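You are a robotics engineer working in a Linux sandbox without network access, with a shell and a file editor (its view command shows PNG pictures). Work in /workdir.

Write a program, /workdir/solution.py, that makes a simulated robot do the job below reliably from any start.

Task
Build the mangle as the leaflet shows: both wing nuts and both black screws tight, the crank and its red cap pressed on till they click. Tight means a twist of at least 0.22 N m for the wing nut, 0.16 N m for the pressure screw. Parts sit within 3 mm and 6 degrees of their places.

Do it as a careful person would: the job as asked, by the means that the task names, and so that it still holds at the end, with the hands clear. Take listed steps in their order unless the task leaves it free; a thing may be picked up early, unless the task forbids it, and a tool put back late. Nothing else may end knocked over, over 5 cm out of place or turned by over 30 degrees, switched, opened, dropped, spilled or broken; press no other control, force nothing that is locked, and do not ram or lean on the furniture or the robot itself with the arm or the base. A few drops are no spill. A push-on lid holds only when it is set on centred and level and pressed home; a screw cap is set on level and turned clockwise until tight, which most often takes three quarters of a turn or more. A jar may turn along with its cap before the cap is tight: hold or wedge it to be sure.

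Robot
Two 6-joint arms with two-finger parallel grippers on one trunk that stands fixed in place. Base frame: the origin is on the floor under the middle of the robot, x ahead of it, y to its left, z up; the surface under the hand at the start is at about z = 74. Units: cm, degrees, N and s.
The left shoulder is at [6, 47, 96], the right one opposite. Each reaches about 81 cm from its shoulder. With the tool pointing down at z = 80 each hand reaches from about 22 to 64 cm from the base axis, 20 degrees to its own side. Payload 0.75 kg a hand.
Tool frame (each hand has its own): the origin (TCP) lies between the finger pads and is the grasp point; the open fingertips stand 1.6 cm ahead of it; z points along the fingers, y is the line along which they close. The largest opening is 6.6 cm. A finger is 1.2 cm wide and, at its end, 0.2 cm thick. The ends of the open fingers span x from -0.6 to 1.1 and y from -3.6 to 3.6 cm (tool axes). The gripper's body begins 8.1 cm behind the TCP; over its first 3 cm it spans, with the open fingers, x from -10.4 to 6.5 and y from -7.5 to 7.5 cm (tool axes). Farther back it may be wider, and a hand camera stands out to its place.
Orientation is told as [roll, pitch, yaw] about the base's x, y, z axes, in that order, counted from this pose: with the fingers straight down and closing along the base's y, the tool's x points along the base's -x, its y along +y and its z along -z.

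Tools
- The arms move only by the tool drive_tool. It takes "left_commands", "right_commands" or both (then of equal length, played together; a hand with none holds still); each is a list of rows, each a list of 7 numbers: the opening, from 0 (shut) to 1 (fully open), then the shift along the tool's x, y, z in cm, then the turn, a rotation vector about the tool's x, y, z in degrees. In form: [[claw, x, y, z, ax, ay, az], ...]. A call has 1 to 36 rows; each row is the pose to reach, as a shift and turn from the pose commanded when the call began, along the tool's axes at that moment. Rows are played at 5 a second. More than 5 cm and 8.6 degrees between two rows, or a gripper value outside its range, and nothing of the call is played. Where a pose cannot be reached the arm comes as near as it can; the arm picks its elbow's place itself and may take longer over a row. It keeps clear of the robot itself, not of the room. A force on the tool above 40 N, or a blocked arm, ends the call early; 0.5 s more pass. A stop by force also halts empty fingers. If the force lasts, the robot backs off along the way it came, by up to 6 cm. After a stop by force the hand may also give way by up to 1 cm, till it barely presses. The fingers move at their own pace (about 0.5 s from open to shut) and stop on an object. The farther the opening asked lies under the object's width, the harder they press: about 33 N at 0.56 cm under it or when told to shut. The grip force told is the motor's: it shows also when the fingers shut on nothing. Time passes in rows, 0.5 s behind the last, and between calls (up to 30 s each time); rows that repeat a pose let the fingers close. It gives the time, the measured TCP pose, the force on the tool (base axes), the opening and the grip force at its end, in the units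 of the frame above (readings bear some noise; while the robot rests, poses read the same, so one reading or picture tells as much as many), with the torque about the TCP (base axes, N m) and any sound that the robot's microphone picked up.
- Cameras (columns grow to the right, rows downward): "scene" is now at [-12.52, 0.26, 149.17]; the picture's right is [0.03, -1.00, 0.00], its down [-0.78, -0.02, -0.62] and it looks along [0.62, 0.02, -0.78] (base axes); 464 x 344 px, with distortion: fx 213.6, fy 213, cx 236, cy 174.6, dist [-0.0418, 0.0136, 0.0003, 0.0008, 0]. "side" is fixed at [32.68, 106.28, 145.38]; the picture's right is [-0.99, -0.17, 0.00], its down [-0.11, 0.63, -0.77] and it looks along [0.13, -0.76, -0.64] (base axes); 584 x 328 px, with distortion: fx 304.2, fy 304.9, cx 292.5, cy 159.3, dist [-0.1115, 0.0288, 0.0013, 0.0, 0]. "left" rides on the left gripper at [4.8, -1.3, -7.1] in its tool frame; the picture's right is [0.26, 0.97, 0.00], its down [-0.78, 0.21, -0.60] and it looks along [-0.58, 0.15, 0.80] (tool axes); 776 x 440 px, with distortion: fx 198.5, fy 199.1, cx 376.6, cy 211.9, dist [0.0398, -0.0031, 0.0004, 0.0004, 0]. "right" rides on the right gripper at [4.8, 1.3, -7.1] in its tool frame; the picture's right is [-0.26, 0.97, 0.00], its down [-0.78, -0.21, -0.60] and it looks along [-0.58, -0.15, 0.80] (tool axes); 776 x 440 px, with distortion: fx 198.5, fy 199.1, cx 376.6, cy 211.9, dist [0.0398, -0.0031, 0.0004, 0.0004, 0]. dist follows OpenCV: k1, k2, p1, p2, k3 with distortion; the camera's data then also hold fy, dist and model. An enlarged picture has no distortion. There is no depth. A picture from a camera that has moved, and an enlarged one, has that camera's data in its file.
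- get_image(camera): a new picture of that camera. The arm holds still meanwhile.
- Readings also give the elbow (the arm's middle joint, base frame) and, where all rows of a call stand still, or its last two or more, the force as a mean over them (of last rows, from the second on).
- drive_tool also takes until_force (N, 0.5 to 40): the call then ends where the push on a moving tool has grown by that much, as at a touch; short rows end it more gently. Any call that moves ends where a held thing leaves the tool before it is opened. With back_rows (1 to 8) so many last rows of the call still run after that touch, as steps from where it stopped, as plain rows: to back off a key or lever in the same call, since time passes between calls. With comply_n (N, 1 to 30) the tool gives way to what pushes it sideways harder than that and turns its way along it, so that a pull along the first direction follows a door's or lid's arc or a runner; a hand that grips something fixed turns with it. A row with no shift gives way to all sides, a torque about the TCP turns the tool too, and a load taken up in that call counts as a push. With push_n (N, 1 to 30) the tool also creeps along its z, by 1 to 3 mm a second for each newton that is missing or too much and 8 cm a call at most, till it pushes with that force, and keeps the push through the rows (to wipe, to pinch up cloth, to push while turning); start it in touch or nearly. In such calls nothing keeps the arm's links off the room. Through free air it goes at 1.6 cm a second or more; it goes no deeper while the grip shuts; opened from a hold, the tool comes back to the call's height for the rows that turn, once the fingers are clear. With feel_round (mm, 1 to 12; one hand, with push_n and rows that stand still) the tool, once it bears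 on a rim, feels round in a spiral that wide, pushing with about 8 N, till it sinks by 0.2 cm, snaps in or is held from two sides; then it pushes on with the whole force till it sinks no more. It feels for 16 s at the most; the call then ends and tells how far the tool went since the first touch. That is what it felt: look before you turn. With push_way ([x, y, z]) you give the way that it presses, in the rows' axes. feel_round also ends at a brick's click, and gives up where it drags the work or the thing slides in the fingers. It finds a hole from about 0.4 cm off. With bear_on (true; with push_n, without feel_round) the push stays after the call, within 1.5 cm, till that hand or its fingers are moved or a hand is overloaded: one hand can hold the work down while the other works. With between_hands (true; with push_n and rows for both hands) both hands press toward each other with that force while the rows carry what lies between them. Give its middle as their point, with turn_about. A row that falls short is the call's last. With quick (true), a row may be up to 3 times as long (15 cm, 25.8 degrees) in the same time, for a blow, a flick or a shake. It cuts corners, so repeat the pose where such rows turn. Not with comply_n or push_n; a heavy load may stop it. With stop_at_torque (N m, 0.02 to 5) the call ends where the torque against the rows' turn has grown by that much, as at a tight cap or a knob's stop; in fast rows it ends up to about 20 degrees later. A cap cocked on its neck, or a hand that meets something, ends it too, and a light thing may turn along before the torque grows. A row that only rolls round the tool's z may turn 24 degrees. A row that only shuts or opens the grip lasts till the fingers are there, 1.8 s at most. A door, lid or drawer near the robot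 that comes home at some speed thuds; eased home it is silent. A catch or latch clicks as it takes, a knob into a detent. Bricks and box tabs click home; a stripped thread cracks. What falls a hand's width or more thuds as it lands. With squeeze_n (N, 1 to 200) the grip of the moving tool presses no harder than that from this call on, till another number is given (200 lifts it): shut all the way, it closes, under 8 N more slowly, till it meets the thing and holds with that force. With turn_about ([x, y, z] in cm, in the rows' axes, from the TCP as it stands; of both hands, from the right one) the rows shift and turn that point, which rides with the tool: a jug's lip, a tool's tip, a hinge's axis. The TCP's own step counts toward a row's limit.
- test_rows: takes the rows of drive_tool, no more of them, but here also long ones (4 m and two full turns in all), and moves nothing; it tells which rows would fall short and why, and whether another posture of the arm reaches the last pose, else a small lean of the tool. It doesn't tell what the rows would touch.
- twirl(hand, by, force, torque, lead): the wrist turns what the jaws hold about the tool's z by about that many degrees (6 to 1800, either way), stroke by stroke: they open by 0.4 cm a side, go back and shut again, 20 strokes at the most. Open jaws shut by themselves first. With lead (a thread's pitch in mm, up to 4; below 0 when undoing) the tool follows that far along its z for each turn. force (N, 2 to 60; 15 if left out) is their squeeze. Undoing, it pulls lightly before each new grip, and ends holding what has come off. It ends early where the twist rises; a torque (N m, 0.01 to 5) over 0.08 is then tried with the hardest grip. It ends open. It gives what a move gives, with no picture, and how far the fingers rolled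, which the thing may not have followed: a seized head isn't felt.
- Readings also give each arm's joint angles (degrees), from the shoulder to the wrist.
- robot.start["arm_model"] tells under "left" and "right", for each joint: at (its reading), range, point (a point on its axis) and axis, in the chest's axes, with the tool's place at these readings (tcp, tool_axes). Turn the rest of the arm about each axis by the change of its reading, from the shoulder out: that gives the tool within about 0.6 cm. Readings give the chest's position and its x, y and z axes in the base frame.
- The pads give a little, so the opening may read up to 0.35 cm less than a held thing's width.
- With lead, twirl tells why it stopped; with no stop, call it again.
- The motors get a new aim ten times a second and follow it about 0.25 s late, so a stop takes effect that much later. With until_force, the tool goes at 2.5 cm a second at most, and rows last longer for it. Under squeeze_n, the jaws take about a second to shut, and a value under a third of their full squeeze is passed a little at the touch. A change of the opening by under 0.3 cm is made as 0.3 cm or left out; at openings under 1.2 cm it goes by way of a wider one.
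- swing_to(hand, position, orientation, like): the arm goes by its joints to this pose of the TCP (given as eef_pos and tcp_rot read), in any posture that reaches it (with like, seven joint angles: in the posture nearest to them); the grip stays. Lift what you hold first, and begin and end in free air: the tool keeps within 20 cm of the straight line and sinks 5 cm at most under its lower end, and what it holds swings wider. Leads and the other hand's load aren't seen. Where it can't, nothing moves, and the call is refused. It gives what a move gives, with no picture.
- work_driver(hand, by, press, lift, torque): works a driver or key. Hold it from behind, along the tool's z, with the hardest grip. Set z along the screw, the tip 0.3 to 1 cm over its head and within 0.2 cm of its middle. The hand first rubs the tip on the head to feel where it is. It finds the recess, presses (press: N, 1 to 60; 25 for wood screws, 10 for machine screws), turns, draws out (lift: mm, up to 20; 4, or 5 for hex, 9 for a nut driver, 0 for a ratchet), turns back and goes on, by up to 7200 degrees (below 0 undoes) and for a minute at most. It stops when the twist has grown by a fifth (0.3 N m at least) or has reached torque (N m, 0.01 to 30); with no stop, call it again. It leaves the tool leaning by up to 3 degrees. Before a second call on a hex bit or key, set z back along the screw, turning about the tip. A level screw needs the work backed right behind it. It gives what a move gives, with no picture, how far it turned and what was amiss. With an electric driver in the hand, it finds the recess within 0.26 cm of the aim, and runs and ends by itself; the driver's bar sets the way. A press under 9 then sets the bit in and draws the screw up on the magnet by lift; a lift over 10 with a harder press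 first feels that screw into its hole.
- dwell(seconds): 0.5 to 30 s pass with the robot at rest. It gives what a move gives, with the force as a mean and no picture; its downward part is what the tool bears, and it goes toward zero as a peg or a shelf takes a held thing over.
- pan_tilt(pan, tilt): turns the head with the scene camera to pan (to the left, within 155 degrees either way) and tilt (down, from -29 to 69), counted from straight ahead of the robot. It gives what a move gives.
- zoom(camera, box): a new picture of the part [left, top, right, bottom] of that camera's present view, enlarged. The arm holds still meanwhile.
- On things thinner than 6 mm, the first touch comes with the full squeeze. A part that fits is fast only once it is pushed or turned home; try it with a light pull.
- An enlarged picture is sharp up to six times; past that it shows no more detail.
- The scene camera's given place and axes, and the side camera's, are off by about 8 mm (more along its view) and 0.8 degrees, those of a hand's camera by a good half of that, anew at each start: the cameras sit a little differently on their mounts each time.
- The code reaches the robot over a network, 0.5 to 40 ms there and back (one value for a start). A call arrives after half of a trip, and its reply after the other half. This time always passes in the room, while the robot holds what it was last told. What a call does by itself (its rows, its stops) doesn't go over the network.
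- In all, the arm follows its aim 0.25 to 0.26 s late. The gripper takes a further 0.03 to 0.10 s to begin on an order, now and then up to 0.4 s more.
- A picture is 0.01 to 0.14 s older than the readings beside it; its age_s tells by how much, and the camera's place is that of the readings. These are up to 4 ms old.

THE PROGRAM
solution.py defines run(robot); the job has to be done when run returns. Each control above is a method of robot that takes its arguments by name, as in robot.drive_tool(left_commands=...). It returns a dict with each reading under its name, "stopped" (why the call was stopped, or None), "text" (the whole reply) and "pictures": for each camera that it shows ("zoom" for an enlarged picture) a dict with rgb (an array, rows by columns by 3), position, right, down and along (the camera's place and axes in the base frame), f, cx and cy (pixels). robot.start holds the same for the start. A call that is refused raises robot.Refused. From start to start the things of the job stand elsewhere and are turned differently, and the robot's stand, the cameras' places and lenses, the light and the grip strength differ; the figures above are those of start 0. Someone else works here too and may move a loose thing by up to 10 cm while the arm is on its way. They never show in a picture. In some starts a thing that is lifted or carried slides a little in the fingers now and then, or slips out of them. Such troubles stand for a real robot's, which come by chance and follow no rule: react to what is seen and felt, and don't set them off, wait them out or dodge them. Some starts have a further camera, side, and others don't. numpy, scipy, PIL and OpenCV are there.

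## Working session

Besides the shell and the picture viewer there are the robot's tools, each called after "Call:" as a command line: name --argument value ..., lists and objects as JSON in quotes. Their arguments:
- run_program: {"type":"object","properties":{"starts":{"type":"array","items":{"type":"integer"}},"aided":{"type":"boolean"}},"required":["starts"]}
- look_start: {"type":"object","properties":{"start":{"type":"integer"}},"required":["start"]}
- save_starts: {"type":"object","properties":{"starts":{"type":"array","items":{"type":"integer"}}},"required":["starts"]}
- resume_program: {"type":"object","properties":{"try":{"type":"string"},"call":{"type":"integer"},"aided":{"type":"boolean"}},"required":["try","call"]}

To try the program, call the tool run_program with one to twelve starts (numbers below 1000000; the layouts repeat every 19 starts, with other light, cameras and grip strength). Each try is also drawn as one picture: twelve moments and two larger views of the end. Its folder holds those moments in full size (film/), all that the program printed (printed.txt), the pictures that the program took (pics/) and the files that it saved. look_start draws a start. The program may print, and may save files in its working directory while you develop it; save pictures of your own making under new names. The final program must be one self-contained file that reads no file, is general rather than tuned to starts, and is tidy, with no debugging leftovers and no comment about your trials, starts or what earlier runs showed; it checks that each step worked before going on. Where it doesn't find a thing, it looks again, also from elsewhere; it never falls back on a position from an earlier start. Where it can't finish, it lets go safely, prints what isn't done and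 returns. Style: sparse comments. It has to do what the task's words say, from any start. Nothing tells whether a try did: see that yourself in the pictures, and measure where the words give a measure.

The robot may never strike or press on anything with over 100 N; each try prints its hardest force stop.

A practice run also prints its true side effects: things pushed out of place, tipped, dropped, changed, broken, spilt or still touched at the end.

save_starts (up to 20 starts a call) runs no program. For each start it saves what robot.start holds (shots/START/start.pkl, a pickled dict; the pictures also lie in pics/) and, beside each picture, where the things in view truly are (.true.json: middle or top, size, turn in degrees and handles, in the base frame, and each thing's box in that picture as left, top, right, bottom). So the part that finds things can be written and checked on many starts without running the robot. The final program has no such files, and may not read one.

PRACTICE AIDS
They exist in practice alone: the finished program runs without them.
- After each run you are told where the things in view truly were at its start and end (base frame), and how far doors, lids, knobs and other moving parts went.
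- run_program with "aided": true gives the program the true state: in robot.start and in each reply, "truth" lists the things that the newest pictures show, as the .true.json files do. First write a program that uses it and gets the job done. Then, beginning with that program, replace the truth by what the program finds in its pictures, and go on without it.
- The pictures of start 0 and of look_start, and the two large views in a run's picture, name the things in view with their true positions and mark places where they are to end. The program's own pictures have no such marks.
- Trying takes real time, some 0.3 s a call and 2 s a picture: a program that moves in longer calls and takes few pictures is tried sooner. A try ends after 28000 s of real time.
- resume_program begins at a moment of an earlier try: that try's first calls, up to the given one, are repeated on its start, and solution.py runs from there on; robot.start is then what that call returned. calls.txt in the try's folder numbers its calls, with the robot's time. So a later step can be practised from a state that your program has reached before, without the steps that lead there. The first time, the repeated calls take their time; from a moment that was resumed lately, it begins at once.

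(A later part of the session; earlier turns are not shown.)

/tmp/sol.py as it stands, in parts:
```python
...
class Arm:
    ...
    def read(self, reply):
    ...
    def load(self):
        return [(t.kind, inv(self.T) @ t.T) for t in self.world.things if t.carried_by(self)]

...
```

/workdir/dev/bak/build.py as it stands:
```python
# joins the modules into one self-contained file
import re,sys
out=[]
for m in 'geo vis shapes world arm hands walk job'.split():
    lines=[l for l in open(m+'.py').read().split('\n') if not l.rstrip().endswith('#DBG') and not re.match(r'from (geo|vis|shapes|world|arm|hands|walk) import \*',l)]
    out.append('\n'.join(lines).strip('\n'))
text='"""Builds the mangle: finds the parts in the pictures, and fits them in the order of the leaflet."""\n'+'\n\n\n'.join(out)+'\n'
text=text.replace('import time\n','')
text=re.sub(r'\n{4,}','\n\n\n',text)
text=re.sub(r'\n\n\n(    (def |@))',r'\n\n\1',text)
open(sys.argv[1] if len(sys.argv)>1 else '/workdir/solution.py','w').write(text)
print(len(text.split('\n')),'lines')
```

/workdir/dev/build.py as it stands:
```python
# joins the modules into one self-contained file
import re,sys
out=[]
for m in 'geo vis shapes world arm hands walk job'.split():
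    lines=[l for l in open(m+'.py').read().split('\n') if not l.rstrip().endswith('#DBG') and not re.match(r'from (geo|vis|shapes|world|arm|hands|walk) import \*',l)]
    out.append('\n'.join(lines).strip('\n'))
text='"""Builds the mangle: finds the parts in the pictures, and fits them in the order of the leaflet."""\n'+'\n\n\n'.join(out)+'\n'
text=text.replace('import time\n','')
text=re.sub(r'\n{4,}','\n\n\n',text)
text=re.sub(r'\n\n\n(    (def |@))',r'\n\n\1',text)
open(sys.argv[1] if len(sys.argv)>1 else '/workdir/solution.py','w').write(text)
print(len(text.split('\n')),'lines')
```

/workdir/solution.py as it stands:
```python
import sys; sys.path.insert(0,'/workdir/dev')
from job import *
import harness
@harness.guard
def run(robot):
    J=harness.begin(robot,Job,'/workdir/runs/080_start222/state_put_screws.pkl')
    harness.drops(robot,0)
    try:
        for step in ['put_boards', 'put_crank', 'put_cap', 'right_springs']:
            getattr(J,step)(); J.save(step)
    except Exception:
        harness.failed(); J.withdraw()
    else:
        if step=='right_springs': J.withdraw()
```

```bash
cd /workdir/dev; ./lg 084 | grep -v "locate\|^\[.*\]  *\(feed\|lower\|push\|settle\|rubbed\)\|search board" | cut -c1-140 | head -80
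```

```text
[949 1355s] fetch board lean 0 height 0.2
[954 1364s] spot board 0.90 edges 0.86 <2>
[961 1371s] take board left miss [-0.08 0.03 -0.08 -0.19 -0.24 -0.14] opening 5.72 settle [0.16, 0.15, 0.05]
[964 1379s] holds board 0.80 [0. 0.01 0.02 -0.05 0.18 0.1 ] 0.80 [0.11 0.01 0.02 -0.16 -0.07 0.11] <4>
[967 1381s] holds board 0.73 [0. 0. -0.02 -0.18 0.1 -0.05] 0.73 [0.1 -0. -0.03 -0.34 -0.09 -0.03] <5>
[971 1384s] holds board 0.71 [0. -0. 0.01 -0.04 0.1 -0.04] 0.71 [0.06 -0.01 0. -0.13 -0.03 -0.03] <6>
[977 1388s] inspect board 0.61 n 432 off [-0.11 0.08 -0.04] [-0.78 -0.02 0.24] of [0.61] <8>
[977 1388s] seated board 0.61 off 0.14
[977 1388s] fetch board lean 0 height 0.2
[981 1401s] spot board 0.90 edges 0.87 <10>
[987 1408s] take board left miss [0.08 0.07 0.05 -0.08 0.13 0.19] opening 5.72 settle [0.13, 0.14, 0.08]
 [989] drive_tool stopped=stopped in row 4 (left hand): the held thing left the tool; the commanded pose is now the measured one heard=None
[989 1410s] recover board near [48.92 68.45 74. ]
[1001 1430s] search perch 0.88 [48.25 67.22 74. ] [0. 0. 1.] <15>
[1003 1438s] side None [(0.87, 171), (0.46, 159)] <16>
[1005 1443s] side -49.38763543279964 [(0.8, 284), (0.63, 263)] <17>
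[1005 1443s] fetch board lean 0 height 0.2
[1009 1455s] spot board 0.91 edges 0.87 <19>
[1016 1462s] take board left miss [0.08 0.08 -0.08 0.05 0.32 0.02] opening 5.72 settle [0.27, 0.1, 0.14, 0.1]
[1019 1469s] holds board 0.56 [0. 0.01 -0.05 -0.13 -0.47 -0.14] 0.56 [0.06 0. -0.07 -0.16 -0.55 -0.13] <21>
[1022 1472s] holds board 0.68 [0. 0. -0.01 -0.14 -0.01 -0.03] 0.69 [0.04 -0. -0.01 -0.3 -0.1 -0.03] <22>
[1029 1477s] holds board 0.65 [0. -0. 0.02 0.03 -0.15 0.01] 0.65 [0.03 -0.01 0.02 -0.06 -0.25 0.01] <23>
[1035 1481s] inspect board 0.66 n 432 off [0.04 0.01 0.05] [1.29 0.84 0.23] of [0.66] <25>
[1035 1481s] seated board 0.66 off 0.27
[1035 1481s] === saved put_boards at call 1035
[1035 1481s] fetch crank lean 20 height 0.0
[1040 1498s] spot crank 0.71 edges 0.71 <27>
[1045 1503s] take crank right miss [-0.04 0.11 0.1 -0.07 -0.12 -0.65] opening 2.32 settle [0.19, 0.07]
 [1047] drive_tool stopped=stopped in row 7 (right hand): the held thing left the tool; the commanded pose is now the measured one heard=Non
[1047 1506s] recover crank near [33.9 -20.04 74. ]
[1051 1511s] search crank 0.63 [28.72 -19.41 75.2 ] [-0.04 1. -0. ]
[1055 1517s] search crank 0.78 [28.68 -19.42 75.2 ] [-0.04 1. -0. ] [(398, -0.0, 1.2), (234, -0.0, 1.2), (12, 0.0, 1.2)] <28>
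[1055 1517s] search crank 0.78 [28.68 -19.42 75.2 ] [-0.04 1. -0. ] [(398, -0.0, 1.2), (234, -0.0, 1.2), (12, 0.0, 1.2)] <29>
[1055 1517s] shift crank by right to [36. -24.] -30 lean 0 tilt 90 to 90 span 2.1 2.3
[1057 1521s] spot crank 0.65 edges 0.68 <30>
[1063 1527s] take crank right miss [0.05 0.05 0.07 0.03 0.11 0.02] opening 1.98 settle [0.17, 0.15, 0.05]
[1066 1529s] holds crank 0.56 [0.05 -0.02 -0.01 0.12 0.19 0.18] 0.57 [0.06 -0.01 -0.04 0.38 0.63 0.3 ] <31>
[1074 1539s] search crank 0.80 [35.56 -23.94 75.2 ] [-0.04 1. -0. ] [(403, -0.0, 1.2), (245, -0.0, 1.2), (9, -0.0, 1.2), (6, 0.0, 1.2)] <32>
[1074 1539s] search crank 0.80 [35.56 -23.94 75.2 ] [-0.04 1. -0. ] [(403, -0.0, 1.2), (245, -0.0, 1.2), (9, -0.0, 1.2), (6, 0.0, 1.2)] <33>
[1074 1539s] shift crank by right to [36. -24.] 90 lean 35 tilt 90 to 0 span 2.1 2.3
[1076 1546s] spot crank 0.76 edges 0.68 <34>
[1081 1552s] take crank right miss [0.11 0.05 -0.03 0.02 0.02 -0.08] opening 1.98 settle [0.28, 0.08]
[1084 1560s] holds crank 0.50 [0.02 -0.03 -0. 0.07 -0.24 1.37] 0.59 [0.11 -0.01 -0.05 0.93 -2.4 2.05] <35>
[1092 1572s] search crank 0.81 [35.54 -23.82 74. ] [-0. 0. 1.] [(447, 1.0, 0.0), (447, 1.0, 0.0), (6, 0.0, 1.2)] <36>
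[1092 1572s] search crank 0.81 [35.54 -23.82 74. ] [-0. 0. 1.] [(447, 1.0, 0.0), (447, 1.0, 0.0), (6, 0.0, 1.2)] <37>
[1092 1572s] fetch crank lean 20 height 0.0
[1097 1588s] spot crank 0.71 edges 0.70 <39>
[1104 1594s] take crank right miss [-0.05 0.18 -0.11 -0.35 -0.02 -0.05] opening 2.32 settle [0.19, 0.12, 0.16, 0.12]
[1109 1604s] holds crank 0.50 [0. -0.03 0.05 0.29 0.2 -0.84] 0.52 [-0.03 -0.02 0.14 1.12 0.87 -0.86] <41>
[1110 1604s] shaft 0.36 n 83 [14.82 0.15 6.51] <42>
[1113 1607s] holds crank 0.51 [-0. -0.01 -0. 0.07 -0.06 0.06] 0.51 [0. -0. -0.02 0.09 -0.16 0.05] <43>
 [1141] drive_tool stopped=None heard=snap
[1143 1647s] === saved put_crank at call 1143
[1143 1647s] fetch cap lean 30 height 0.0
[1146 1657s] spot cap 0.81 edges 0.75 <44>
[1151 1662s] take cap right miss [0.17 0.19 0.03 -0.4 0.28 0.21] opening 2.09 settle [0.25, 0.05]
[1156 1673s] holds cap 0.04 [0.01 0. 0. -0.03 0.05 -0.01] 0.77 [0.21 0.01 0.12 -0.09 0.33 -0. ] <46>
[1157 1673s] shaft 0.52 n 36 [14.82 0.12 6.39] <47>
[1160 1676s] holds cap 0.77 [0.01 0.01 -0.03 0.02 0.12 0.03] 0.77 [0.03 0.01 -0.06 -0.11 -0.22 0.05] <48>
 [1171] drive_tool stopped=None heard=snap
[1175 1694s] === saved put_cap at call 1175
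[1179 1705s] button -1 0.58 n 169 0.25 [-5.24 -2.81 -0. ] <50>
[1183 1716s] button 1 0.57 n 163 0.31 [-4.62 3.17 0. ] <52>
[1188 1721s] at wall 1 lean 70 [0.17 0.33 -0.38] [0.01 -0.79 -0.11] f [9.13 -2.05 0.5 ]
[1190 1723s] caged 1 0.12 [0.19 0.12 -0.43] [0.02 -0.02 -0.11] f [0.83 -0.32 1.6 ] o 3.72
[1191 1724s] caged 1 0.12 [0.18 0.11 -0.41] [-0.12 -0.1 0.06] f [4.15 -2.42 1.1 ] o 3.72
[1193 1724s] relaxed 1 [0.19 0.12 -0.42] f [1.78 -0.74 -0.2 ] <54>
[1198 1733s] at wall -1 lean 70 [-0.2 -0.01 -0.27] [0.12 0.17 0.29] f [-4.9 -1.27 1. ]
[1200 1735s] caged -1 0.10 [-0.2 0.1 -0.27] [-0. -0.07 0.22] f [0.35 -3.68 0.8 ] o 3.72
[1201 1736s] caged -1 0.10 [-0.19 0.11 -0.27] [0. -0.07 0.12] f [-0.74 -1.78 2. ] o 3.72
[1203 1736s] relaxed -1 [-0.19 0.1 -0.28] f [0.05 0.51 0.2 ] <56>
[1211 1749s] button -1 0.55 n 156 0.35 [-3.61 -2.72 -0. ] <58>
[1215 1760s] button 1 0.65 n 175 0.10 [1.29 3.39 -0. ] <60>
[1220 1765s] at wall 1 lean 70 [0.17 0.45 -0.42] [0.04 -0.62 -0.2 ] f [8.53 -2. 1.7 ]
[1222 1767s] caged 1 0.16 [0.18 0.17 -0.47] [0.05 0.15 0.2 ] f [3.75 -1.45 3.8 ] o 3.7
[1223 1768s] caged 1 0.16 [0.19 0.15 -0.46] [-0.65 0.01 -0.13] f [-0.89 2.02 -0.8 ] o 3.7
[1225 1768s] relaxed 1 [0.19 0.15 -0.45] f [2.28 -0.69 0.3 ] <62>
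[1230 1777s] at wall -1 lean 70 [-0.22 0.08 -0.07] [0.19 0.08 0.59] f [-2.15 2.51 0.4 ]
[1232 1778s] caged -1 0.24 [-0.21 0.1 -0.07] [-0.15 -0.23 0.16] f [0.08 -3.01 2.9 ] o 3.7
[1233 1779s] caged -1 0.24 [-0.21 0.11 -0.07] [-0.21 -0.15 0.17] f [0.03 -2.41 1.5 ] o 3.7
```

```bash
cd /workdir/dev; python build.py; wc -l /workdir/solution.py; python -c "import ast;ast.parse(open('/workdir/solution.py').read())"; grep -n "DBG\|open(\|pickle\|imwrite" /workdir/solution.py | head; free -m; nproc
```

```text
3169 lines
3168 /workdir/solution.py
               total        used        free      shared  buff/cache   available
Mem:            3984         404        3579          13         235        3580
Swap:              0           0           0
2
```

Call:
run_program --starts '[228,229,230,231,232]'

```text
start 228: the program ran to its end; ended at 1791 s after 1233 calls; force stops 1, the hardest at 50 N; side effects: none; picture: runs/085_start228/film.png
truly, at the start (base frame, cm): mangle frame middle [55.0, 18.3, 83.8], turned -76.0 degrees; drip pan middle [63.8, -14.0, 75.0], turned -63.0 degrees; drive roller middle [44.7, 38.4, 76.8], turned -92.0 degrees; pressure roller middle [43.5, 46.1, 76.8], turned -92.0 degrees; top bar middle [35.6, 16.8, 75.3], turned -96.0 degrees; brass bearing middle [32.2, 0.1, 75.1], turned -85.0 degrees; sliding bearing middle [40.4, 1.4, 75.7], turned -98.0 degrees; coil spring middle [39.9, -11.9, 75.4], turned -96.0 degrees; spring button middle [34.6, -12.5, 74.7], turned -92.0 degrees; feed board middle [62.6, 56.1, 74.5], turned 6.0 degrees; brass bearing middle [31.9, -5.5, 75.1], turned -104.0 degrees; sliding bearing middle [38.6, -5.5, 75.7], turned -114.0 degrees; coil spring middle [36.9, -17.0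, 75.4], turned -90.0 degrees; spring button middle [44.0, -24.0, 74.7], turned -64.0 degrees; feed board middle [48.4, 67.7, 74.5], turned -2.0 degrees; wing nut middle [46.4, -0.5, 75.0], turned -2.0 degrees
truly, at the end (base frame, cm): mangle frame middle [41.3, 19.2, 83.8], turned -97.0 degrees; drip pan middle [41.2, 19.4, 76.6], turned -97.0 degrees; drive roller middle [41.0, 18.0, 80.4], turned 174.0 degrees; pressure roller middle [41.4, 19.4, 84.3], turned 173.0 degrees; top bar middle [41.4, 19.3, 91.9], turned -97.0 degrees; brass bearing middle [42.4, 29.8, 79.7], turned -96.0 degrees; sliding bearing middle [42.5, 29.7, 85.6], turned -97.0 degrees; coil spring middle [42.5, 29.7, 87.5], turned -6.0 degrees; spring button middle [42.4, 29.8, 89.0], turned -44.0 degrees; feed board middle [35.6, 19.9, 81.7], turned -97.0 degrees; brass bearing middle [40.1, 8.9, 79.7], turned -96.0 degrees; sliding bearing middle [40.1, 8.8, 85.6], turned -97.0 degrees; coil spring middle [40.2, 8.8, 87.5], turned 10.0 degrees; spring button middle [40.2, 8.8, 89.0], turned -13.0 degrees; feed board middle [47.0, 18.6, 81.7], turned 83.0 degrees; wing nut middle [39.4, 30.0, 92.8], turned -139.0 degrees
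   62 s  Done: finding the parts.
   87 s  Done: making room.
  211 s  Done: drip pan.
  291 s  Done: bringing the frame within reach.
  350 s  Done: brass bearings.
  408 s  Done: rollers.
  424 s  The red bearing has slipped from the fingers.
  581 s  Done: red bearings.
  694 s  Done: springs.
  772 s  Done: buttons.
  812 s  Done: top bar.
 1140 s  Done: wing nuts.
 1338 s  Done: pressure screws.
 1417 s  Done: feed boards.
 1501 s  Done: crank.
 1548 s  Done: red cap.
 1623 s  The right hand backs off.
 1784 s  Done: setting the springs upright.
The mangle is built.

start 229: the program ran to its end; ended at 1417 s after 966 calls; force stops 0; side effects: none; picture: runs/085_start229/film.png
truly, at the start (base frame, cm): mangle frame middle [51.3, 21.1, 83.8], turned -93.0 degrees; drip pan middle [65.6, -12.3, 75.0], turned -124.0 degrees; drive roller middle [45.9, 40.3, 76.8], turned -84.0 degrees; pressure roller middle [43.6, 47.7, 76.8], turned -84.0 degrees; top bar middle [34.0, 16.7, 75.3], turned -85.0 degrees; brass bearing middle [33.5, 1.3, 75.1], turned -85.0 degrees; sliding bearing middle [40.9, -0.4, 75.7], turned -86.0 degrees; coil spring middle [51.8, -9.8, 75.4], turned -121.0 degrees; spring button middle [35.8, -12.4, 74.7], turned -83.0 degrees; feed board middle [50.3, 57.5, 74.5], turned 0.0 degrees; brass bearing middle [29.9, -7.1, 75.1], turned -91.0 degrees; sliding bearing middle [40.0, -4.5, 75.7], turned -90.0 degrees; coil spring middle [36.3, -18.1, 75.4], turned -85.0 degrees; spring button middle [34.9, -5.6, 74.7], turned -84.0 degrees; feed board middle [45.7, 69.2, 74.5], turned -20.0 degrees; wing nut middle [47.4, 1.4, 75.0], turned -27.0 degrees
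truly, at the end (base frame, cm): mangle frame middle [42.3, 20.5, 83.8], turned -98.0 degrees; drip pan middle [42.2, 20.6, 76.6], turned -98.0 degrees; drive roller middle [42.1, 19.3, 80.4], turned 172.0 degrees; pressure roller middle [42.5, 20.8, 84.3], turned 172.0 degrees; top bar middle [42.4, 20.4, 91.9], turned -98.0 degrees; brass bearing middle [43.7, 31.0, 79.7], turned -98.0 degrees; sliding bearing middle [43.8, 30.9, 85.6], turned -98.0 degrees; coil spring middle [40.8, 10.2, 87.5], turned -49.0 degrees; spring button middle [40.8, 10.2, 89.0], turned -30.0 degrees; feed board middle [36.7, 21.2, 81.7], turned -98.0 degrees; brass bearing middle [40.9, 10.2, 79.7], turned -98.0 degrees; sliding bearing middle [40.9, 10.1, 85.6], turned -98.0 degrees; coil spring middle [43.8, 30.9, 87.5], turned -27.0 degrees; spring button middle [43.8, 30.9, 89.0], turned -33.0 degrees; feed board middle [48.0, 19.6, 81.7], turned 82.0 degrees; wing nut middle [40.7, 31.3, 92.8], turned 46.0 degrees
   62 s  Done: finding the parts.
   87 s  Done: making room.
  154 s  Done: drip pan.
  231 s  Done: bringing the frame within reach.
  290 s  Done: brass bearings.
  355 s  Done: rollers.
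  414 s  Done: red bearings.
  517 s  Done: springs.
  575 s  Done: buttons.
  614 s  Done: top bar.
  947 s  Done: wing nuts.
 1148 s  Done: pressure screws.
 1236 s  Done: feed boards.
 1296 s  Done: crank.
 1344 s  Done: red cap.
 1410 s  Done: setting the springs upright.
The mangle is built.

start 230: the program ran to its end; ended at 1073 s after 764 calls; force stops 0; side effects: none; picture: runs/085_start230/film.png
truly, at the start (base frame, cm): mangle frame middle [54.2, 19.7, 83.8], turned -95.0 degrees; drip pan middle [58.3, -17.4, 75.0], turned -108.0 degrees; drive roller middle [51.4, 39.5, 76.8], turned -87.0 degrees; pressure roller middle [49.5, 47.0, 76.8], turned -87.0 degrees; top bar middle [34.8, 21.9, 75.3], turned -94.0 degrees; brass bearing middle [33.0, 2.3, 75.1], turned -70.0 degrees; sliding bearing middle [40.5, 4.4, 75.7], turned -73.0 degrees; coil spring middle [46.2, -8.6, 75.4], turned -117.0 degrees; spring button middle [35.5, -10.3, 74.7], turned -107.0 degrees; feed board middle [50.1, 56.7, 74.5], turned 3.0 degrees; brass bearing middle [33.7, -4.3, 75.1], turned -116.0 degrees; sliding bearing middle [40.4, -3.9, 75.7], turned -87.0 degrees; coil spring middle [29.9, -16.8, 75.4], turned -74.0 degrees; spring button middle [30.9, -11.5, 74.7], turned -112.0 degrees; feed board middle [54.0, 67.3, 74.5], turned -12.0 degrees; wing nut middle [48.6, 2.3, 75.0], turned -22.0 degrees
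truly, at the end (base frame, cm): mangle frame middle [42.6, 20.9, 83.8], turned -102.0 degrees; drip pan middle [42.5, 21.0, 76.6], turned -102.0 degrees; drive roller middle [42.2, 19.3, 80.4], turned 168.0 degrees; pressure roller middle [42.8, 20.9, 84.3], turned 168.0 degrees; top bar middle [42.6, 20.9, 91.9], turned -102.0 degrees; brass bearing middle [44.7, 31.3, 79.7], turned 78.0 degrees; sliding bearing middle [44.7, 31.2, 85.6], turned -102.0 degrees; coil spring middle [40.3, 10.6, 87.5], turned -84.0 degrees; spring button middle [40.2, 10.6, 89.0], turned -59.0 degrees; feed board middle [50.1, 56.7, 74.5], turned 3.0 degrees; brass bearing middle [40.4, 10.6, 79.7], turned -102.0 degrees; sliding bearing middle [40.5, 10.6, 85.6], turned -102.0 degrees; coil spring middle [44.5, 31.2, 87.5], turned -25.0 degrees; spring button middle [44.4, 31.2, 89.0], turned -68.0 degrees; feed board middle [54.0, 67.3, 74.5], turned -12.0 degrees; wing nut middle [41.7, 31.8, 92.8], turned 54.0 degrees
   62 s  Done: finding the parts.
   86 s  Done: making room.
  128 s  Looking for the pan.
  178 s  Done: drip pan.
  280 s  Done: bringing the frame within reach.
  345 s  Done: brass bearings.
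  414 s  Done: rollers.
  506 s  Done: red bearings.
  626 s  Done: springs.
  698 s  Done: buttons.
  737 s  Done: top bar.
  908 s  Looking for the wing nut.
  921 s  Looking for the wing nut.
  935 s  Looking for the wing nut.
  949 s  Looking for the wing nut.
  963 s  Looking for the wing nut.
  978 s  Looking for the wing nut.
 1011 s  Looking for the wing nut.
 1044 s  Looking for the wing nut.
 1056 s  Looking for the wing nut.
Stopped (Trouble('could not move the wing nut')). Not done: wing nuts, pressure screws, feed boards, crank, red cap, setting the springs upright.

start 231: the program ran to its end; ended at 1669 s after 1178 calls; force stops 0; side effects: none; picture: runs/085_start231/film.png
truly, at the start (base frame, cm): mangle frame middle [47.1, 16.1, 83.8], turned -86.0 degrees; drip pan middle [54.2, -18.2, 75.0], turned -91.0 degrees; drive roller middle [45.2, 35.1, 76.8], turned -90.0 degrees; pressure roller middle [43.8, 42.7, 76.8], turned -90.0 degrees; top bar middle [28.8, 18.6, 75.3], turned -90.0 degrees; brass bearing middle [28.5, -1.1, 75.1], turned -116.0 degrees; sliding bearing middle [35.3, -3.8, 75.7], turned -97.0 degrees; coil spring middle [33.9, -17.3, 75.4], turned -64.0 degrees; spring button middle [24.4, -17.7, 74.7], turned -75.0 degrees; feed board middle [48.0, 51.3, 74.5], turned -2.0 degrees; brass bearing middle [28.2, -7.7, 75.1], turned -85.0 degrees; sliding bearing middle [35.5, -9.5, 75.7], turned -72.0 degrees; coil spring middle [29.4, -16.3, 75.4], turned -67.0 degrees; spring button middle [30.3, -26.8, 74.7], turned -63.0 degrees; feed board middle [52.5, 64.6, 74.5], turned -18.0 degrees; wing nut middle [40.1, 0.6, 75.0], turned -9.0 degrees
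truly, at the end (base frame, cm): mangle frame middle [37.6, 17.5, 83.8], turned -97.0 degrees; drip pan middle [37.5, 17.6, 76.6], turned -97.0 degrees; drive roller middle [37.4, 16.2, 80.4], turned 173.0 degrees; pressure roller middle [37.6, 17.6, 84.3], turned 174.0 degrees; top bar middle [37.5, 17.6, 91.9], turned -97.0 degrees; brass bearing middle [38.8, 28.0, 79.7], turned -97.0 degrees; sliding bearing middle [38.8, 27.9, 85.6], turned -95.0 degrees; coil spring middle [36.3, 7.0, 87.5], turned -11.0 degrees; spring button middle [38.9, 27.9, 89.0], turned 19.0 degrees; feed board middle [43.2, 16.8, 81.7], turned 83.0 degrees; brass bearing middle [36.3, 7.1, 79.7], turned -97.0 degrees; sliding bearing middle [36.3, 7.0, 85.6], turned 84.0 degrees; coil spring middle [38.9, 27.9, 87.5], turned -12.0 degrees; spring button middle [36.2, 7.1, 89.0], turned -13.0 degrees; feed board middle [31.9, 18.1, 81.7], turned -97.0 degrees; wing nut middle [35.7, 28.3, 92.8], turned 35.0 degrees
   61 s  Done: finding the parts.
   85 s  Done: making room.
  149 s  Done: drip pan.
  208 s  Done: bringing the frame within reach.
  244 s  Looking for the brass bearing.
  288 s  Done: brass bearings.
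  354 s  Done: rollers.
  441 s  Done: red bearings.
  534 s  Done: springs.
  628 s  Done: buttons.
  673 s  Done: top bar.
  998 s  Done: wing nuts.
 1253 s  Done: pressure screws.
 1354 s  Done: feed boards.
 1464 s  Done: crank.
 1501 s  Done: red cap.
 1662 s  Done: setting the springs upright.
The mangle is built.

start 232: the program ran to its end; ended at 1980 s after 1389 calls; force stops 0; side effects: none; picture: runs/085_start232/film.png
truly, at the start (base frame, cm): mangle frame middle [54.4, 21.8, 83.8], turned -94.0 degrees; drip pan middle [64.5, -14.8, 75.0], turned -90.0 degrees; drive roller middle [53.2, 40.0, 76.8], turned -95.0 degrees; pressure roller middle [52.3, 47.7, 76.8], turned -95.0 degrees; top bar middle [36.6, 20.3, 75.3], turned -84.0 degrees; brass bearing middle [32.1, 2.5, 75.1], turned -102.0 degrees; sliding bearing middle [37.9, 3.7, 75.7], turned -82.0 degrees; coil spring middle [44.6, -7.9, 75.4], turned -87.0 degrees; spring button middle [34.3, -8.2, 74.7], turned -63.0 degrees; feed board middle [47.1, 56.3, 74.5], turned -3.0 degrees; brass bearing middle [32.7, -2.7, 75.1], turned -77.0 degrees; sliding bearing middle [39.5, -1.2, 75.7], turned -90.0 degrees; coil spring middle [40.1, -13.5, 75.4], turned -98.0 degrees; spring button middle [35.7, -12.8, 74.7], turned -68.0 degrees; feed board middle [47.9, 67.3, 74.5], turned 11.0 degrees; wing nut middle [48.8, 0.0, 75.0], turned -18.0 degrees
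truly, at the end (base frame, cm): mangle frame middle [43.4, 21.9, 83.8], turned -93.0 degrees; drip pan middle [43.3, 22.0, 76.6], turned -93.0 degrees; drive roller middle [43.2, 20.7, 80.4], turned 177.0 degrees; pressure roller middle [43.5, 21.9, 84.3], turned 176.0 degrees; top bar middle [43.4, 22.0, 91.9], turned -94.0 degrees; brass bearing middle [44.0, 32.5, 79.7], turned -93.0 degrees; sliding bearing middle [44.1, 32.5, 85.6], turned -94.0 degrees; coil spring middle [44.2, 32.5, 87.5], turned -24.0 degrees; spring button middle [44.1, 32.5, 89.0], turned -3.0 degrees; feed board middle [49.1, 21.6, 81.7], turned 87.0 degrees; brass bearing middle [42.7, 11.5, 79.7], turned -93.0 degrees; sliding bearing middle [42.8, 11.4, 85.6], turned -94.0 degrees; coil spring middle [42.8, 11.3, 87.5], turned -29.0 degrees; spring button middle [42.9, 11.2, 89.0], turned -16.0 degrees; feed board middle [37.7, 22.2, 81.7], turned -94.0 degrees; wing nut middle [41.0, 32.6, 92.8], turned 57.0 degrees
   62 s  Done: finding the parts.
   75 s  The top bar has slipped from the fingers.
  110 s  Done: making room.
  179 s  Done: drip pan.
  270 s  Done: bringing the frame within reach.
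  313 s  Looking for the brass bearing.
  365 s  Done: brass bearings.
  424 s  Done: rollers.
  487 s  Done: red bearings.
  558 s  Done: springs.
  618 s  Done: buttons.
  658 s  Done: top bar.
  994 s  Done: wing nuts.
 1254 s  Done: pressure screws.
 1349 s  Done: feed boards.
 1414 s  Done: crank.
 1464 s  Done: red cap.
 1973 s  Done: setting the springs upright.
The mangle is built.
```

```bash
cd /workdir; cp solution.py dev/bak/sol_085.py; ls runs/085_start230 runs/085_start230/pics | tail -40; grep -n "" runs/085_start230/calls.txt | tail -120 | cut -c1-150
```

```text
755_zoom.json
755_zoom.png
757_zoom.json
757_zoom.png
768_zoom.json
768_zoom.png
770_zoom.json
770_zoom.png
772_zoom.json
772_zoom.png
775_left.json
775_left.png
777_zoom.json
777_zoom.png
779_zoom.json
779_zoom.png
781_zoom.json
781_zoom.png
791_zoom.json
791_zoom.png
793_zoom.json
793_zoom.png
795_zoom.json
795_zoom.png
798_left.json
798_left.png
800_zoom.json
800_zoom.png
802_zoom.json
802_zoom.png
805_zoom.json
805_zoom.png
808_left.json
808_left.png
810_zoom.json
810_zoom.png
812_zoom.json
812_zoom.png
814_zoom.json
814_zoom.png
645:645 898.8 s drive_tool
646:646 899.7 s drive_tool
647:647 900.6 s drive_tool
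648:648 901.3 s drive_tool
649:649 902.2 s drive_tool
650:650 903.2 s drive_tool
651:651 907.0 s drive_tool
652:652 907.8 s swing_to
653:653 907.8 s zoom
654:654 908.8 s drive_tool
655:655 910.4 s drive_tool
656:656 910.4 s get_image
657:657 914.1 s drive_tool
658:658 914.1 s zoom
659:659 915.5 s drive_tool
660:660 915.5 s zoom
661:661 921.0 s drive_tool
662:662 921.0 s zoom
663:663 922.4 s drive_tool
664:664 923.8 s drive_tool
665:665 923.8 s get_image
666:666 927.9 s drive_tool
667:667 927.9 s zoom
668:668 929.4 s drive_tool
669:669 929.4 s zoom
670:670 935.0 s drive_tool
671:671 935.0 s zoom
672:672 936.1 s drive_tool
673:673 937.4 s drive_tool
674:674 937.4 s get_image
675:675 941.4 s drive_tool
676:676 941.4 s zoom
677:677 942.8 s drive_tool
678:678 942.8 s zoom
679:679 948.7 s drive_tool
680:680 948.7 s zoom
681:681 949.7 s drive_tool
682:682 951.3 s drive_tool
683:683 951.3 s get_image
684:684 955.2 s drive_tool
685:685 955.2 s zoom
686:686 956.6 s drive_tool
687:687 956.6 s zoom
688:688 963.2 s drive_tool
689:689 963.2 s zoom
690:690 964.2 s drive_tool
691:691 967.4 s drive_tool
692:692 967.5 s get_image
693:693 971.3 s drive_tool
694:694 971.3 s zoom
695:695 972.8 s drive_tool
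696:696 972.8 s zoom
697:697 978.4 s drive_tool
698:698 978.5 s zoom
699:699 979.5 s drive_tool
700:700 981.0 s drive_tool
701:701 981.1 s get_image
702:702 984.6 s drive_tool
703:703 984.7 s zoom
704:704 986.0 s drive_tool
705:705 986.1 s zoom
706:706 991.1 s drive_tool
707:707 991.1 s zoom
708:708 992.2 s drive_tool
709:709 993.5 s drive_tool
710:710 994.2 s drive_tool
711:711 994.9 s drive_tool
712:712 995.6 s drive_tool
713:713 997.0 s drive_tool
714:714 997.9 s drive_tool
715:715 999.2 s drive_tool
716:716 1001.4 s drive_tool
717:717 1001.4 s zoom
718:718 1002.8 s drive_tool
719:719 1002.8 s zoom
720:720 1011.0 s drive_tool
721:721 1011.0 s zoom
722:722 1012.1 s drive_tool
723:723 1017.9 s drive_tool
724:724 1017.9 s get_image
725:725 1021.1 s drive_tool
726:726 1021.1 s zoom
727:727 1022.7 s drive_tool
728:728 1022.7 s zoom
729:729 1026.7 s drive_tool
730:730 1026.8 s zoom
731:731 1027.9 s drive_tool
732:732 1029.2 s drive_tool
733:733 1030.0 s drive_tool
734:734 1030.9 s drive_tool
735:735 1031.6 s drive_tool
736:736 1032.8 s drive_tool
737:737 1033.7 s drive_tool
738:738 1035.0 s drive_tool
739:739 1037.0 s drive_tool
740:740 1037.0 s zoom
741:741 1039.2 s drive_tool
742:742 1039.2 s zoom
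743:743 1044.0 s drive_tool
744:744 1044.0 s zoom
745:745 1045.0 s drive_tool
746:746 1046.4 s drive_tool
747:747 1046.4 s get_image
748:748 1049.9 s drive_tool
749:749 1049.9 s zoom
750:750 1051.5 s drive_tool
751:751 1051.5 s zoom
752:752 1055.9 s drive_tool
753:753 1056.0 s zoom
754:754 1057.0 s drive_tool
755:755 1058.6 s drive_tool
756:756 1058.7 s get_image
757:757 1062.1 s drive_tool
758:758 1062.2 s zoom
759:759 1063.7 s drive_tool
760:760 1063.7 s zoom
761:761 1068.6 s drive_tool
762:762 1068.6 s zoom
763:763 1071.7 s drive_tool
764:764 1072.6 s drive_tool
```

View /workdir/runs/085_start230/film.png

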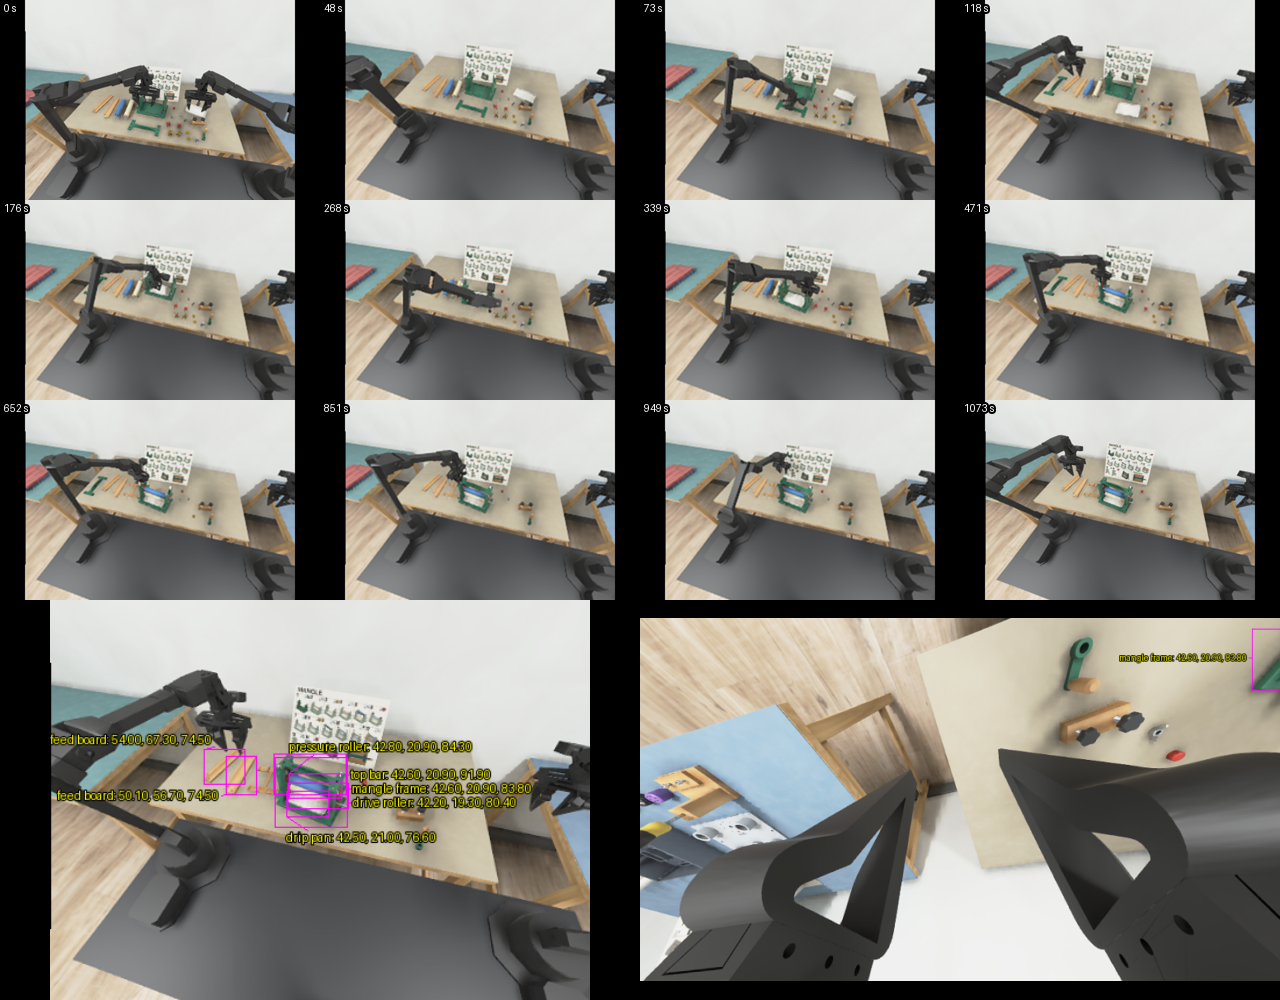

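```bash
cd /workdir; for s in 228 229 230 231 232; do ls -l --time-style=+%H:%M:%S runs/085_start$s/pics | awk 'NR>1{print $6}' | sort | sed -n '1p;$p' | tr '\n' ' '; echo; done
python - <<'E'
import json,glob,numpy as np,os
fs=sorted(glob.glob('runs/085_start230/pics/*.json'),key=lambda f:int(os.path.basename(f).split('_')[0]))
for f in fs:
    n=int(os.path.basename(f).split('_')[0])
    if n<690: continue
    d=json.load(open(f)); p=np.array(d['position']); a=np.array(d['along'])
    im=None
    print(os.path.basename(f), p.round(0), (p+a*(75-p[2])/a[2]).round(0), round(d.get('f',0)))
E
cd dev; grep -n "def " world.py job.py | head -120; grep -n "Looking for" -B25 -A25 hands.py job.py world.py | head -150
```

```text
00:00:00 00:00:00 
00:00:00 00:00:00 
00:00:00 00:00:00 
00:00:00 00:00:00 
00:00:00 00:00:00 
702_zoom.json [61. 39. 86.] [79. 45. 75.] 568
705_left.json [58. 41. 87.] [92. 44. 75.] 198
707_zoom.json [58. 40. 87.] [85. 42. 75.] 355
709_zoom.json [56. 40. 85.] [96. 43. 75.] 360
711_zoom.json [58. 38. 86.] [77. 43. 75.] 576
714_left.json [57. 40. 89.] [83. 42. 75.] 198
716_zoom.json [58. 40. 87.] [84. 42. 75.] 362
718_zoom.json [56. 40. 85.] [96. 44. 75.] 354
720_zoom.json [58. 38. 86.] [77. 43. 75.] 574
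723_left.json [57. 40. 89.] [83. 42. 75.] 198
725_zoom.json [58. 40. 87.] [85. 42. 75.] 362
727_zoom.json [57. 41. 85.] [98. 45. 75.] 352
730_zoom.json [61. 39. 88.] [74. 42. 75.] 574
733_left.json [58. 41. 89.] [84. 43. 75.] 198
735_zoom.json [58. 40. 87.] [85. 42. 75.] 360
737_zoom.json [57. 41. 85.] [97. 44. 75.] 352
739_zoom.json [62. 37. 89.] [68. 45. 75.] 570
742_left.json [58. 40. 89.] [84. 42. 75.] 198
744_zoom.json [58. 40. 87.] [85. 42. 75.] 359
746_zoom.json [57. 40. 85.] [97. 44. 75.] 356
748_zoom.json [60. 39. 88.] [75. 41. 75.] 576
751_left.json [57. 40. 89.] [83. 42. 75.] 198
753_zoom.json [58. 40. 87.] [85. 42. 75.] 361
755_zoom.json [57. 41. 85.] [98. 44. 75.] 354
757_zoom.json [56. 39. 84.] [82. 45. 75.] 564
768_zoom.json [58. 40. 87.] [86. 42. 75.] 355
770_zoom.json [56. 41. 85.] [98. 44. 75.] 358
772_zoom.json [64. 46. 88.] [70. 33. 75.] 572
775_left.json [57. 41. 88.] [94. 44. 75.] 198
777_zoom.json [57. 40. 93.] [96. 43. 75.] 482
779_zoom.json [58. 40. 85.] [99. 43. 75.] 359
781_zoom.json [58. 40. 85.] [84. 44. 75.] 576
791_zoom.json [60. 40. 94.] [89. 42. 75.] 489
793_zoom.json [58. 41. 85.] [100.  44.  75.] 356
795_zoom.json [61. 39. 86.] [80. 42. 75.] 578
798_left.json [59. 41. 88.] [95. 44. 75.] 198
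800_zoom.json [58. 40. 92.] [97. 43. 75.] 484
802_zoom.json [59. 40. 85.] [100.  43.  75.] 362
805_zoom.json [59. 39. 84.] [86. 44. 75.] 576
808_left.json [58. 40. 88.] [95. 44. 75.] 198
810_zoom.json [58. 40. 93.] [97. 43. 75.] 492
812_zoom.json [59. 41. 85.] [101.  44.  75.] 358
814_zoom.json [59. 39. 84.] [86. 44. 75.] 576
world.py:32:    def __init__(self, T):
world.py:39:    def __init__(self, name, T):
world.py:45:    def lay(self, T):
world.py:48:    def attach(self, host, seat):
world.py:52:    def T(self):
world.py:56:    def perched(self):
world.py:60:    def within(self, other):
world.py:63:    def carried_by(self, arm):
world.py:71:    def __init__(self):
world.py:74:    def forward(self, told):
world.py:77:    def rates(self, told):
world.py:84:    def __init__(self, view, rig, q, lens, screens=()):
world.py:88:    def camera(self):
world.py:92:def levelled(T, like):
world.py:97:def grounded(T, eye, like):
world.py:102:def stitch(whole, tiles, scale=8.0, low=(16, -58), high=(94, 104)):
world.py:126:def table_tint(view, camera):
world.py:137:    def __init__(self):
world.py:142:    def all(self, name):
world.py:146:    def frame(self):
world.py:149:    def parts_of(self, thing):
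world.py:152:    def screens(self, sight, skip=()):
world.py:157:    def outline_table(self, sight):
world.py:162:        def lines(out, distances, along, slope):
world.py:175:    def cloud(self, skip=(), arm=None):
world.py:180:    def inland(self, points):
world.py:186:    def outline_leaflet(self, sight):
world.py:201:    def leeway(self, sight, X, shift_sigma, yaw_sigma):
world.py:209:    def polish(self, sight, kind, T, others, spread_cm=0.6):
world.py:216:    def track(self, sight, thing, prior, radius):
world.py:225:    def find(self, sight, kind, middle, half, skip=(), yaws=None, rest=None):
world.py:254:    def touches(self, thing, T):
world.py:257:    def search(self, sights, thing, middle, half):
world.py:274:    def find_bore(self, sights, cap):
world.py:284:    def match_board(self, sights, board):
world.py:295:        def rated(states):
world.py:319:    def find_perch(self, sights, thing):
world.py:340:    def note(self, sight, thing, fit):
world.py:348:    def sighted(self, mark):
world.py:351:    def calibrate(self, rounds=2):
world.py:375:    def take_stock(self, sight, groups=LARGE + SMALL, middle=np.array([48.0, 22.0]), half=(26, 72)):
world.py:390:    def add(self, sight, name, fit):
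job.py:33:    def home(self):
job.py:41:    def loose(self, name):
job.py:48:    def axes(self, seat):
job.py:52:    def hovering(self, goal, seat):
job.py:57:    def seatings(self, thing, seat):
job.py:79:    def fetch(self, thing, seat, rehearse=False):
job.py:97:    def aim(self, thing, T):
job.py:101:    def sight_in(self, arm, thing):
job.py:106:    def height(self, arm, goal, out=EZ):
job.py:109:    def work_in(self, arm, goal, seat):
job.py:129:    def find_shaft(self, arm):
job.py:138:    def suits(self, arm, thing, seat):
job.py:146:    def thread(self, arm, thing, seat):
job.py:171:    def lower(self, arm, goal, end, out=EZ):
job.py:180:    def release(self, arm, thing, T, lift=None):
job.py:189:    def seated(self, arm, thing, seat, turns=(0,), within=0.65):
job.py:214:    def fit(self, name, seat, finish, adjust=None):
job.py:220:        def action():
job.py:249:    def let_down(self, arm, thing, seat, goal):
job.py:259:    def press(self, arm, goal, out, most):
job.py:269:    def press_home(self, arm, thing, seat, goal):
job.py:291:    def wind(self, thing, pads):
job.py:296:        def done():
job.py:324:    def tighten(self, thing, foot):
job.py:329:        def pads(turns):
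job.py:332:        def action():
job.py:360:    def rolled(self, T, angle):
job.py:366:    def stack(self, arm):  #DBG
job.py:371:    def truth(self, arm, thing):  #DBG
job.py:385:    def prepare(self):
job.py:394:    def put_pan(self):
job.py:398:        def action():
job.py:413:            def at(inward, height, tilt):
job.py:435:    def put_pair(self, name, z, *args, **options):
job.py:439:    def put_brass(self):
job.py:442:    def put_rollers(self):
job.py:443:        def finish(arm, roller, seat, goal):
job.py:452:    def put_red(self):
job.py:455:    def put_springs(self):
job.py:458:    def put_buttons(self):
job.py:461:    def put_bar(self):
job.py:464:        def finish(arm, bar, seat, goal):
job.py:473:    def put_nuts(self):
job.py:476:        def adjust(nut, seat):
job.py:480:        def finish(arm, nut, seat, goal):
job.py:487:    def screw_holds(self, screw, leans):
job.py:497:    def plan_carry(self, screw, holes):
job.py:514:    def stand_screw(self, screw, holes):
job.py:518:        def action():
job.py:539:    def put_screws(self):
job.py:546:    def put_boards(self):
job.py:551:            def finish(arm, board, seat, goal):
job.py:559:    def put_crank(self):
job.py:562:    def put_cap(self):
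job.py:566:    def button_offset(self, k):
job.py:580:    def pinch_bearing(self, arm, k, aim):
job.py:604:    def square_bearings(self, aims):
job.py:619:    def right_springs(self):
job.py:635:    def withdraw(self):
job.py:656:def run(robot):
hands.py-744-            arm.grip(min(arm.opening + 1.0, OPEN))
hands.py-745-        for place, view in self.lookouts(thing, last):
hands.py-746-            arm = min((self.left, self.right), key=lambda a: np.linalg.norm(place - a.chain.base) - 15 * (a is arm))
hands.py-747-            sight = self.glance(arm, place, 12 + thing.kind.size, *view)
hands.py-748-            score = world.search([sight], thing, place, 14) if sight else 0
hands.py-749-            self.log(f'search {thing.name} {score:.2f} {thing.T[:3, 3]} {thing.T[2, :3]}')  #DBG
hands.py-750-            if score > 0.27 and self.examine(arm, thing):
hands.py-751-                return True
hands.py-752-        return False
hands.py-753-
hands.py-754-    def lookouts(self, thing, last):
hands.py-755-        """Places to look at for a thing, and from where: near its last place, where the head finds it, and round the frame."""
hands.py-756-        frame, distance = self.world.frame, 16 + thing.kind.size
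hands.py-757-        yield last, (distance, 15, 0)
hands.py-758-        yield last, (distance + 2, 15, 90)
hands.py-759-        if self.world.search([self.overview()], thing, np.array([48.0, 22.0]), (26, 72)) >= 0.3:
hands.py-760-            yield thing.T[:3, 3], (distance + 4, 15, 0)
hands.py-761-        yield last, (distance + 6, 15, -90)
hands.py-762-        sides = [(apply(frame.T, (x, y, 0)), yaw_of(frame.T) + a) for x, y, a in ((0, -8, 90), (0, 8, -90), (15, 0, 180), (-15, 0, 0))]
hands.py-763-        for place, bearing in sorted(sides, key=lambda side: np.linalg.norm(side[0] - last)):
hands.py-764-            yield place, (distance + 4, 25, 0, bearing)
hands.py-765-        yield last, (distance + 8, 15, 45)
hands.py-766-
hands.py-767-    def regain(self, thing):
hands.py-768-        arm, frame = self.busy or self.left, self.world.frame
hands.py:769:        self.tell(f'The {thing.name} has slipped from the fingers.' if thing.host is arm else f'Looking for the {thing.name}.')
hands.py-770-        for other in [t for t in self.world.things if t.host is arm and t is not thing]:
hands.py-771-            self.put_back(arm, other)
hands.py-772-        if thing.host is arm and thing.source[2, 3] > TABLE + 8 and gap(arm.trail @ thing.seat, thing.source)[0] < 12:
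hands.py-773-            thing.attach(frame, inv(frame.T) @ thing.source)
hands.py-774-        if isinstance(thing.host, Thing) and thing.within(frame):
hands.py-775-            self.back_off()
hands.py-776-            if self.inspect(arm, thing) > 0.3 or self.glance(arm, thing.T[:3, 3], 5, 16, 20) and self.inspect(arm, thing) > 0.36:
hands.py-777-                return
hands.py-778-        if not self.recover(thing):
hands.py-779-            raise Trouble(f'lost the {thing.name}')
```

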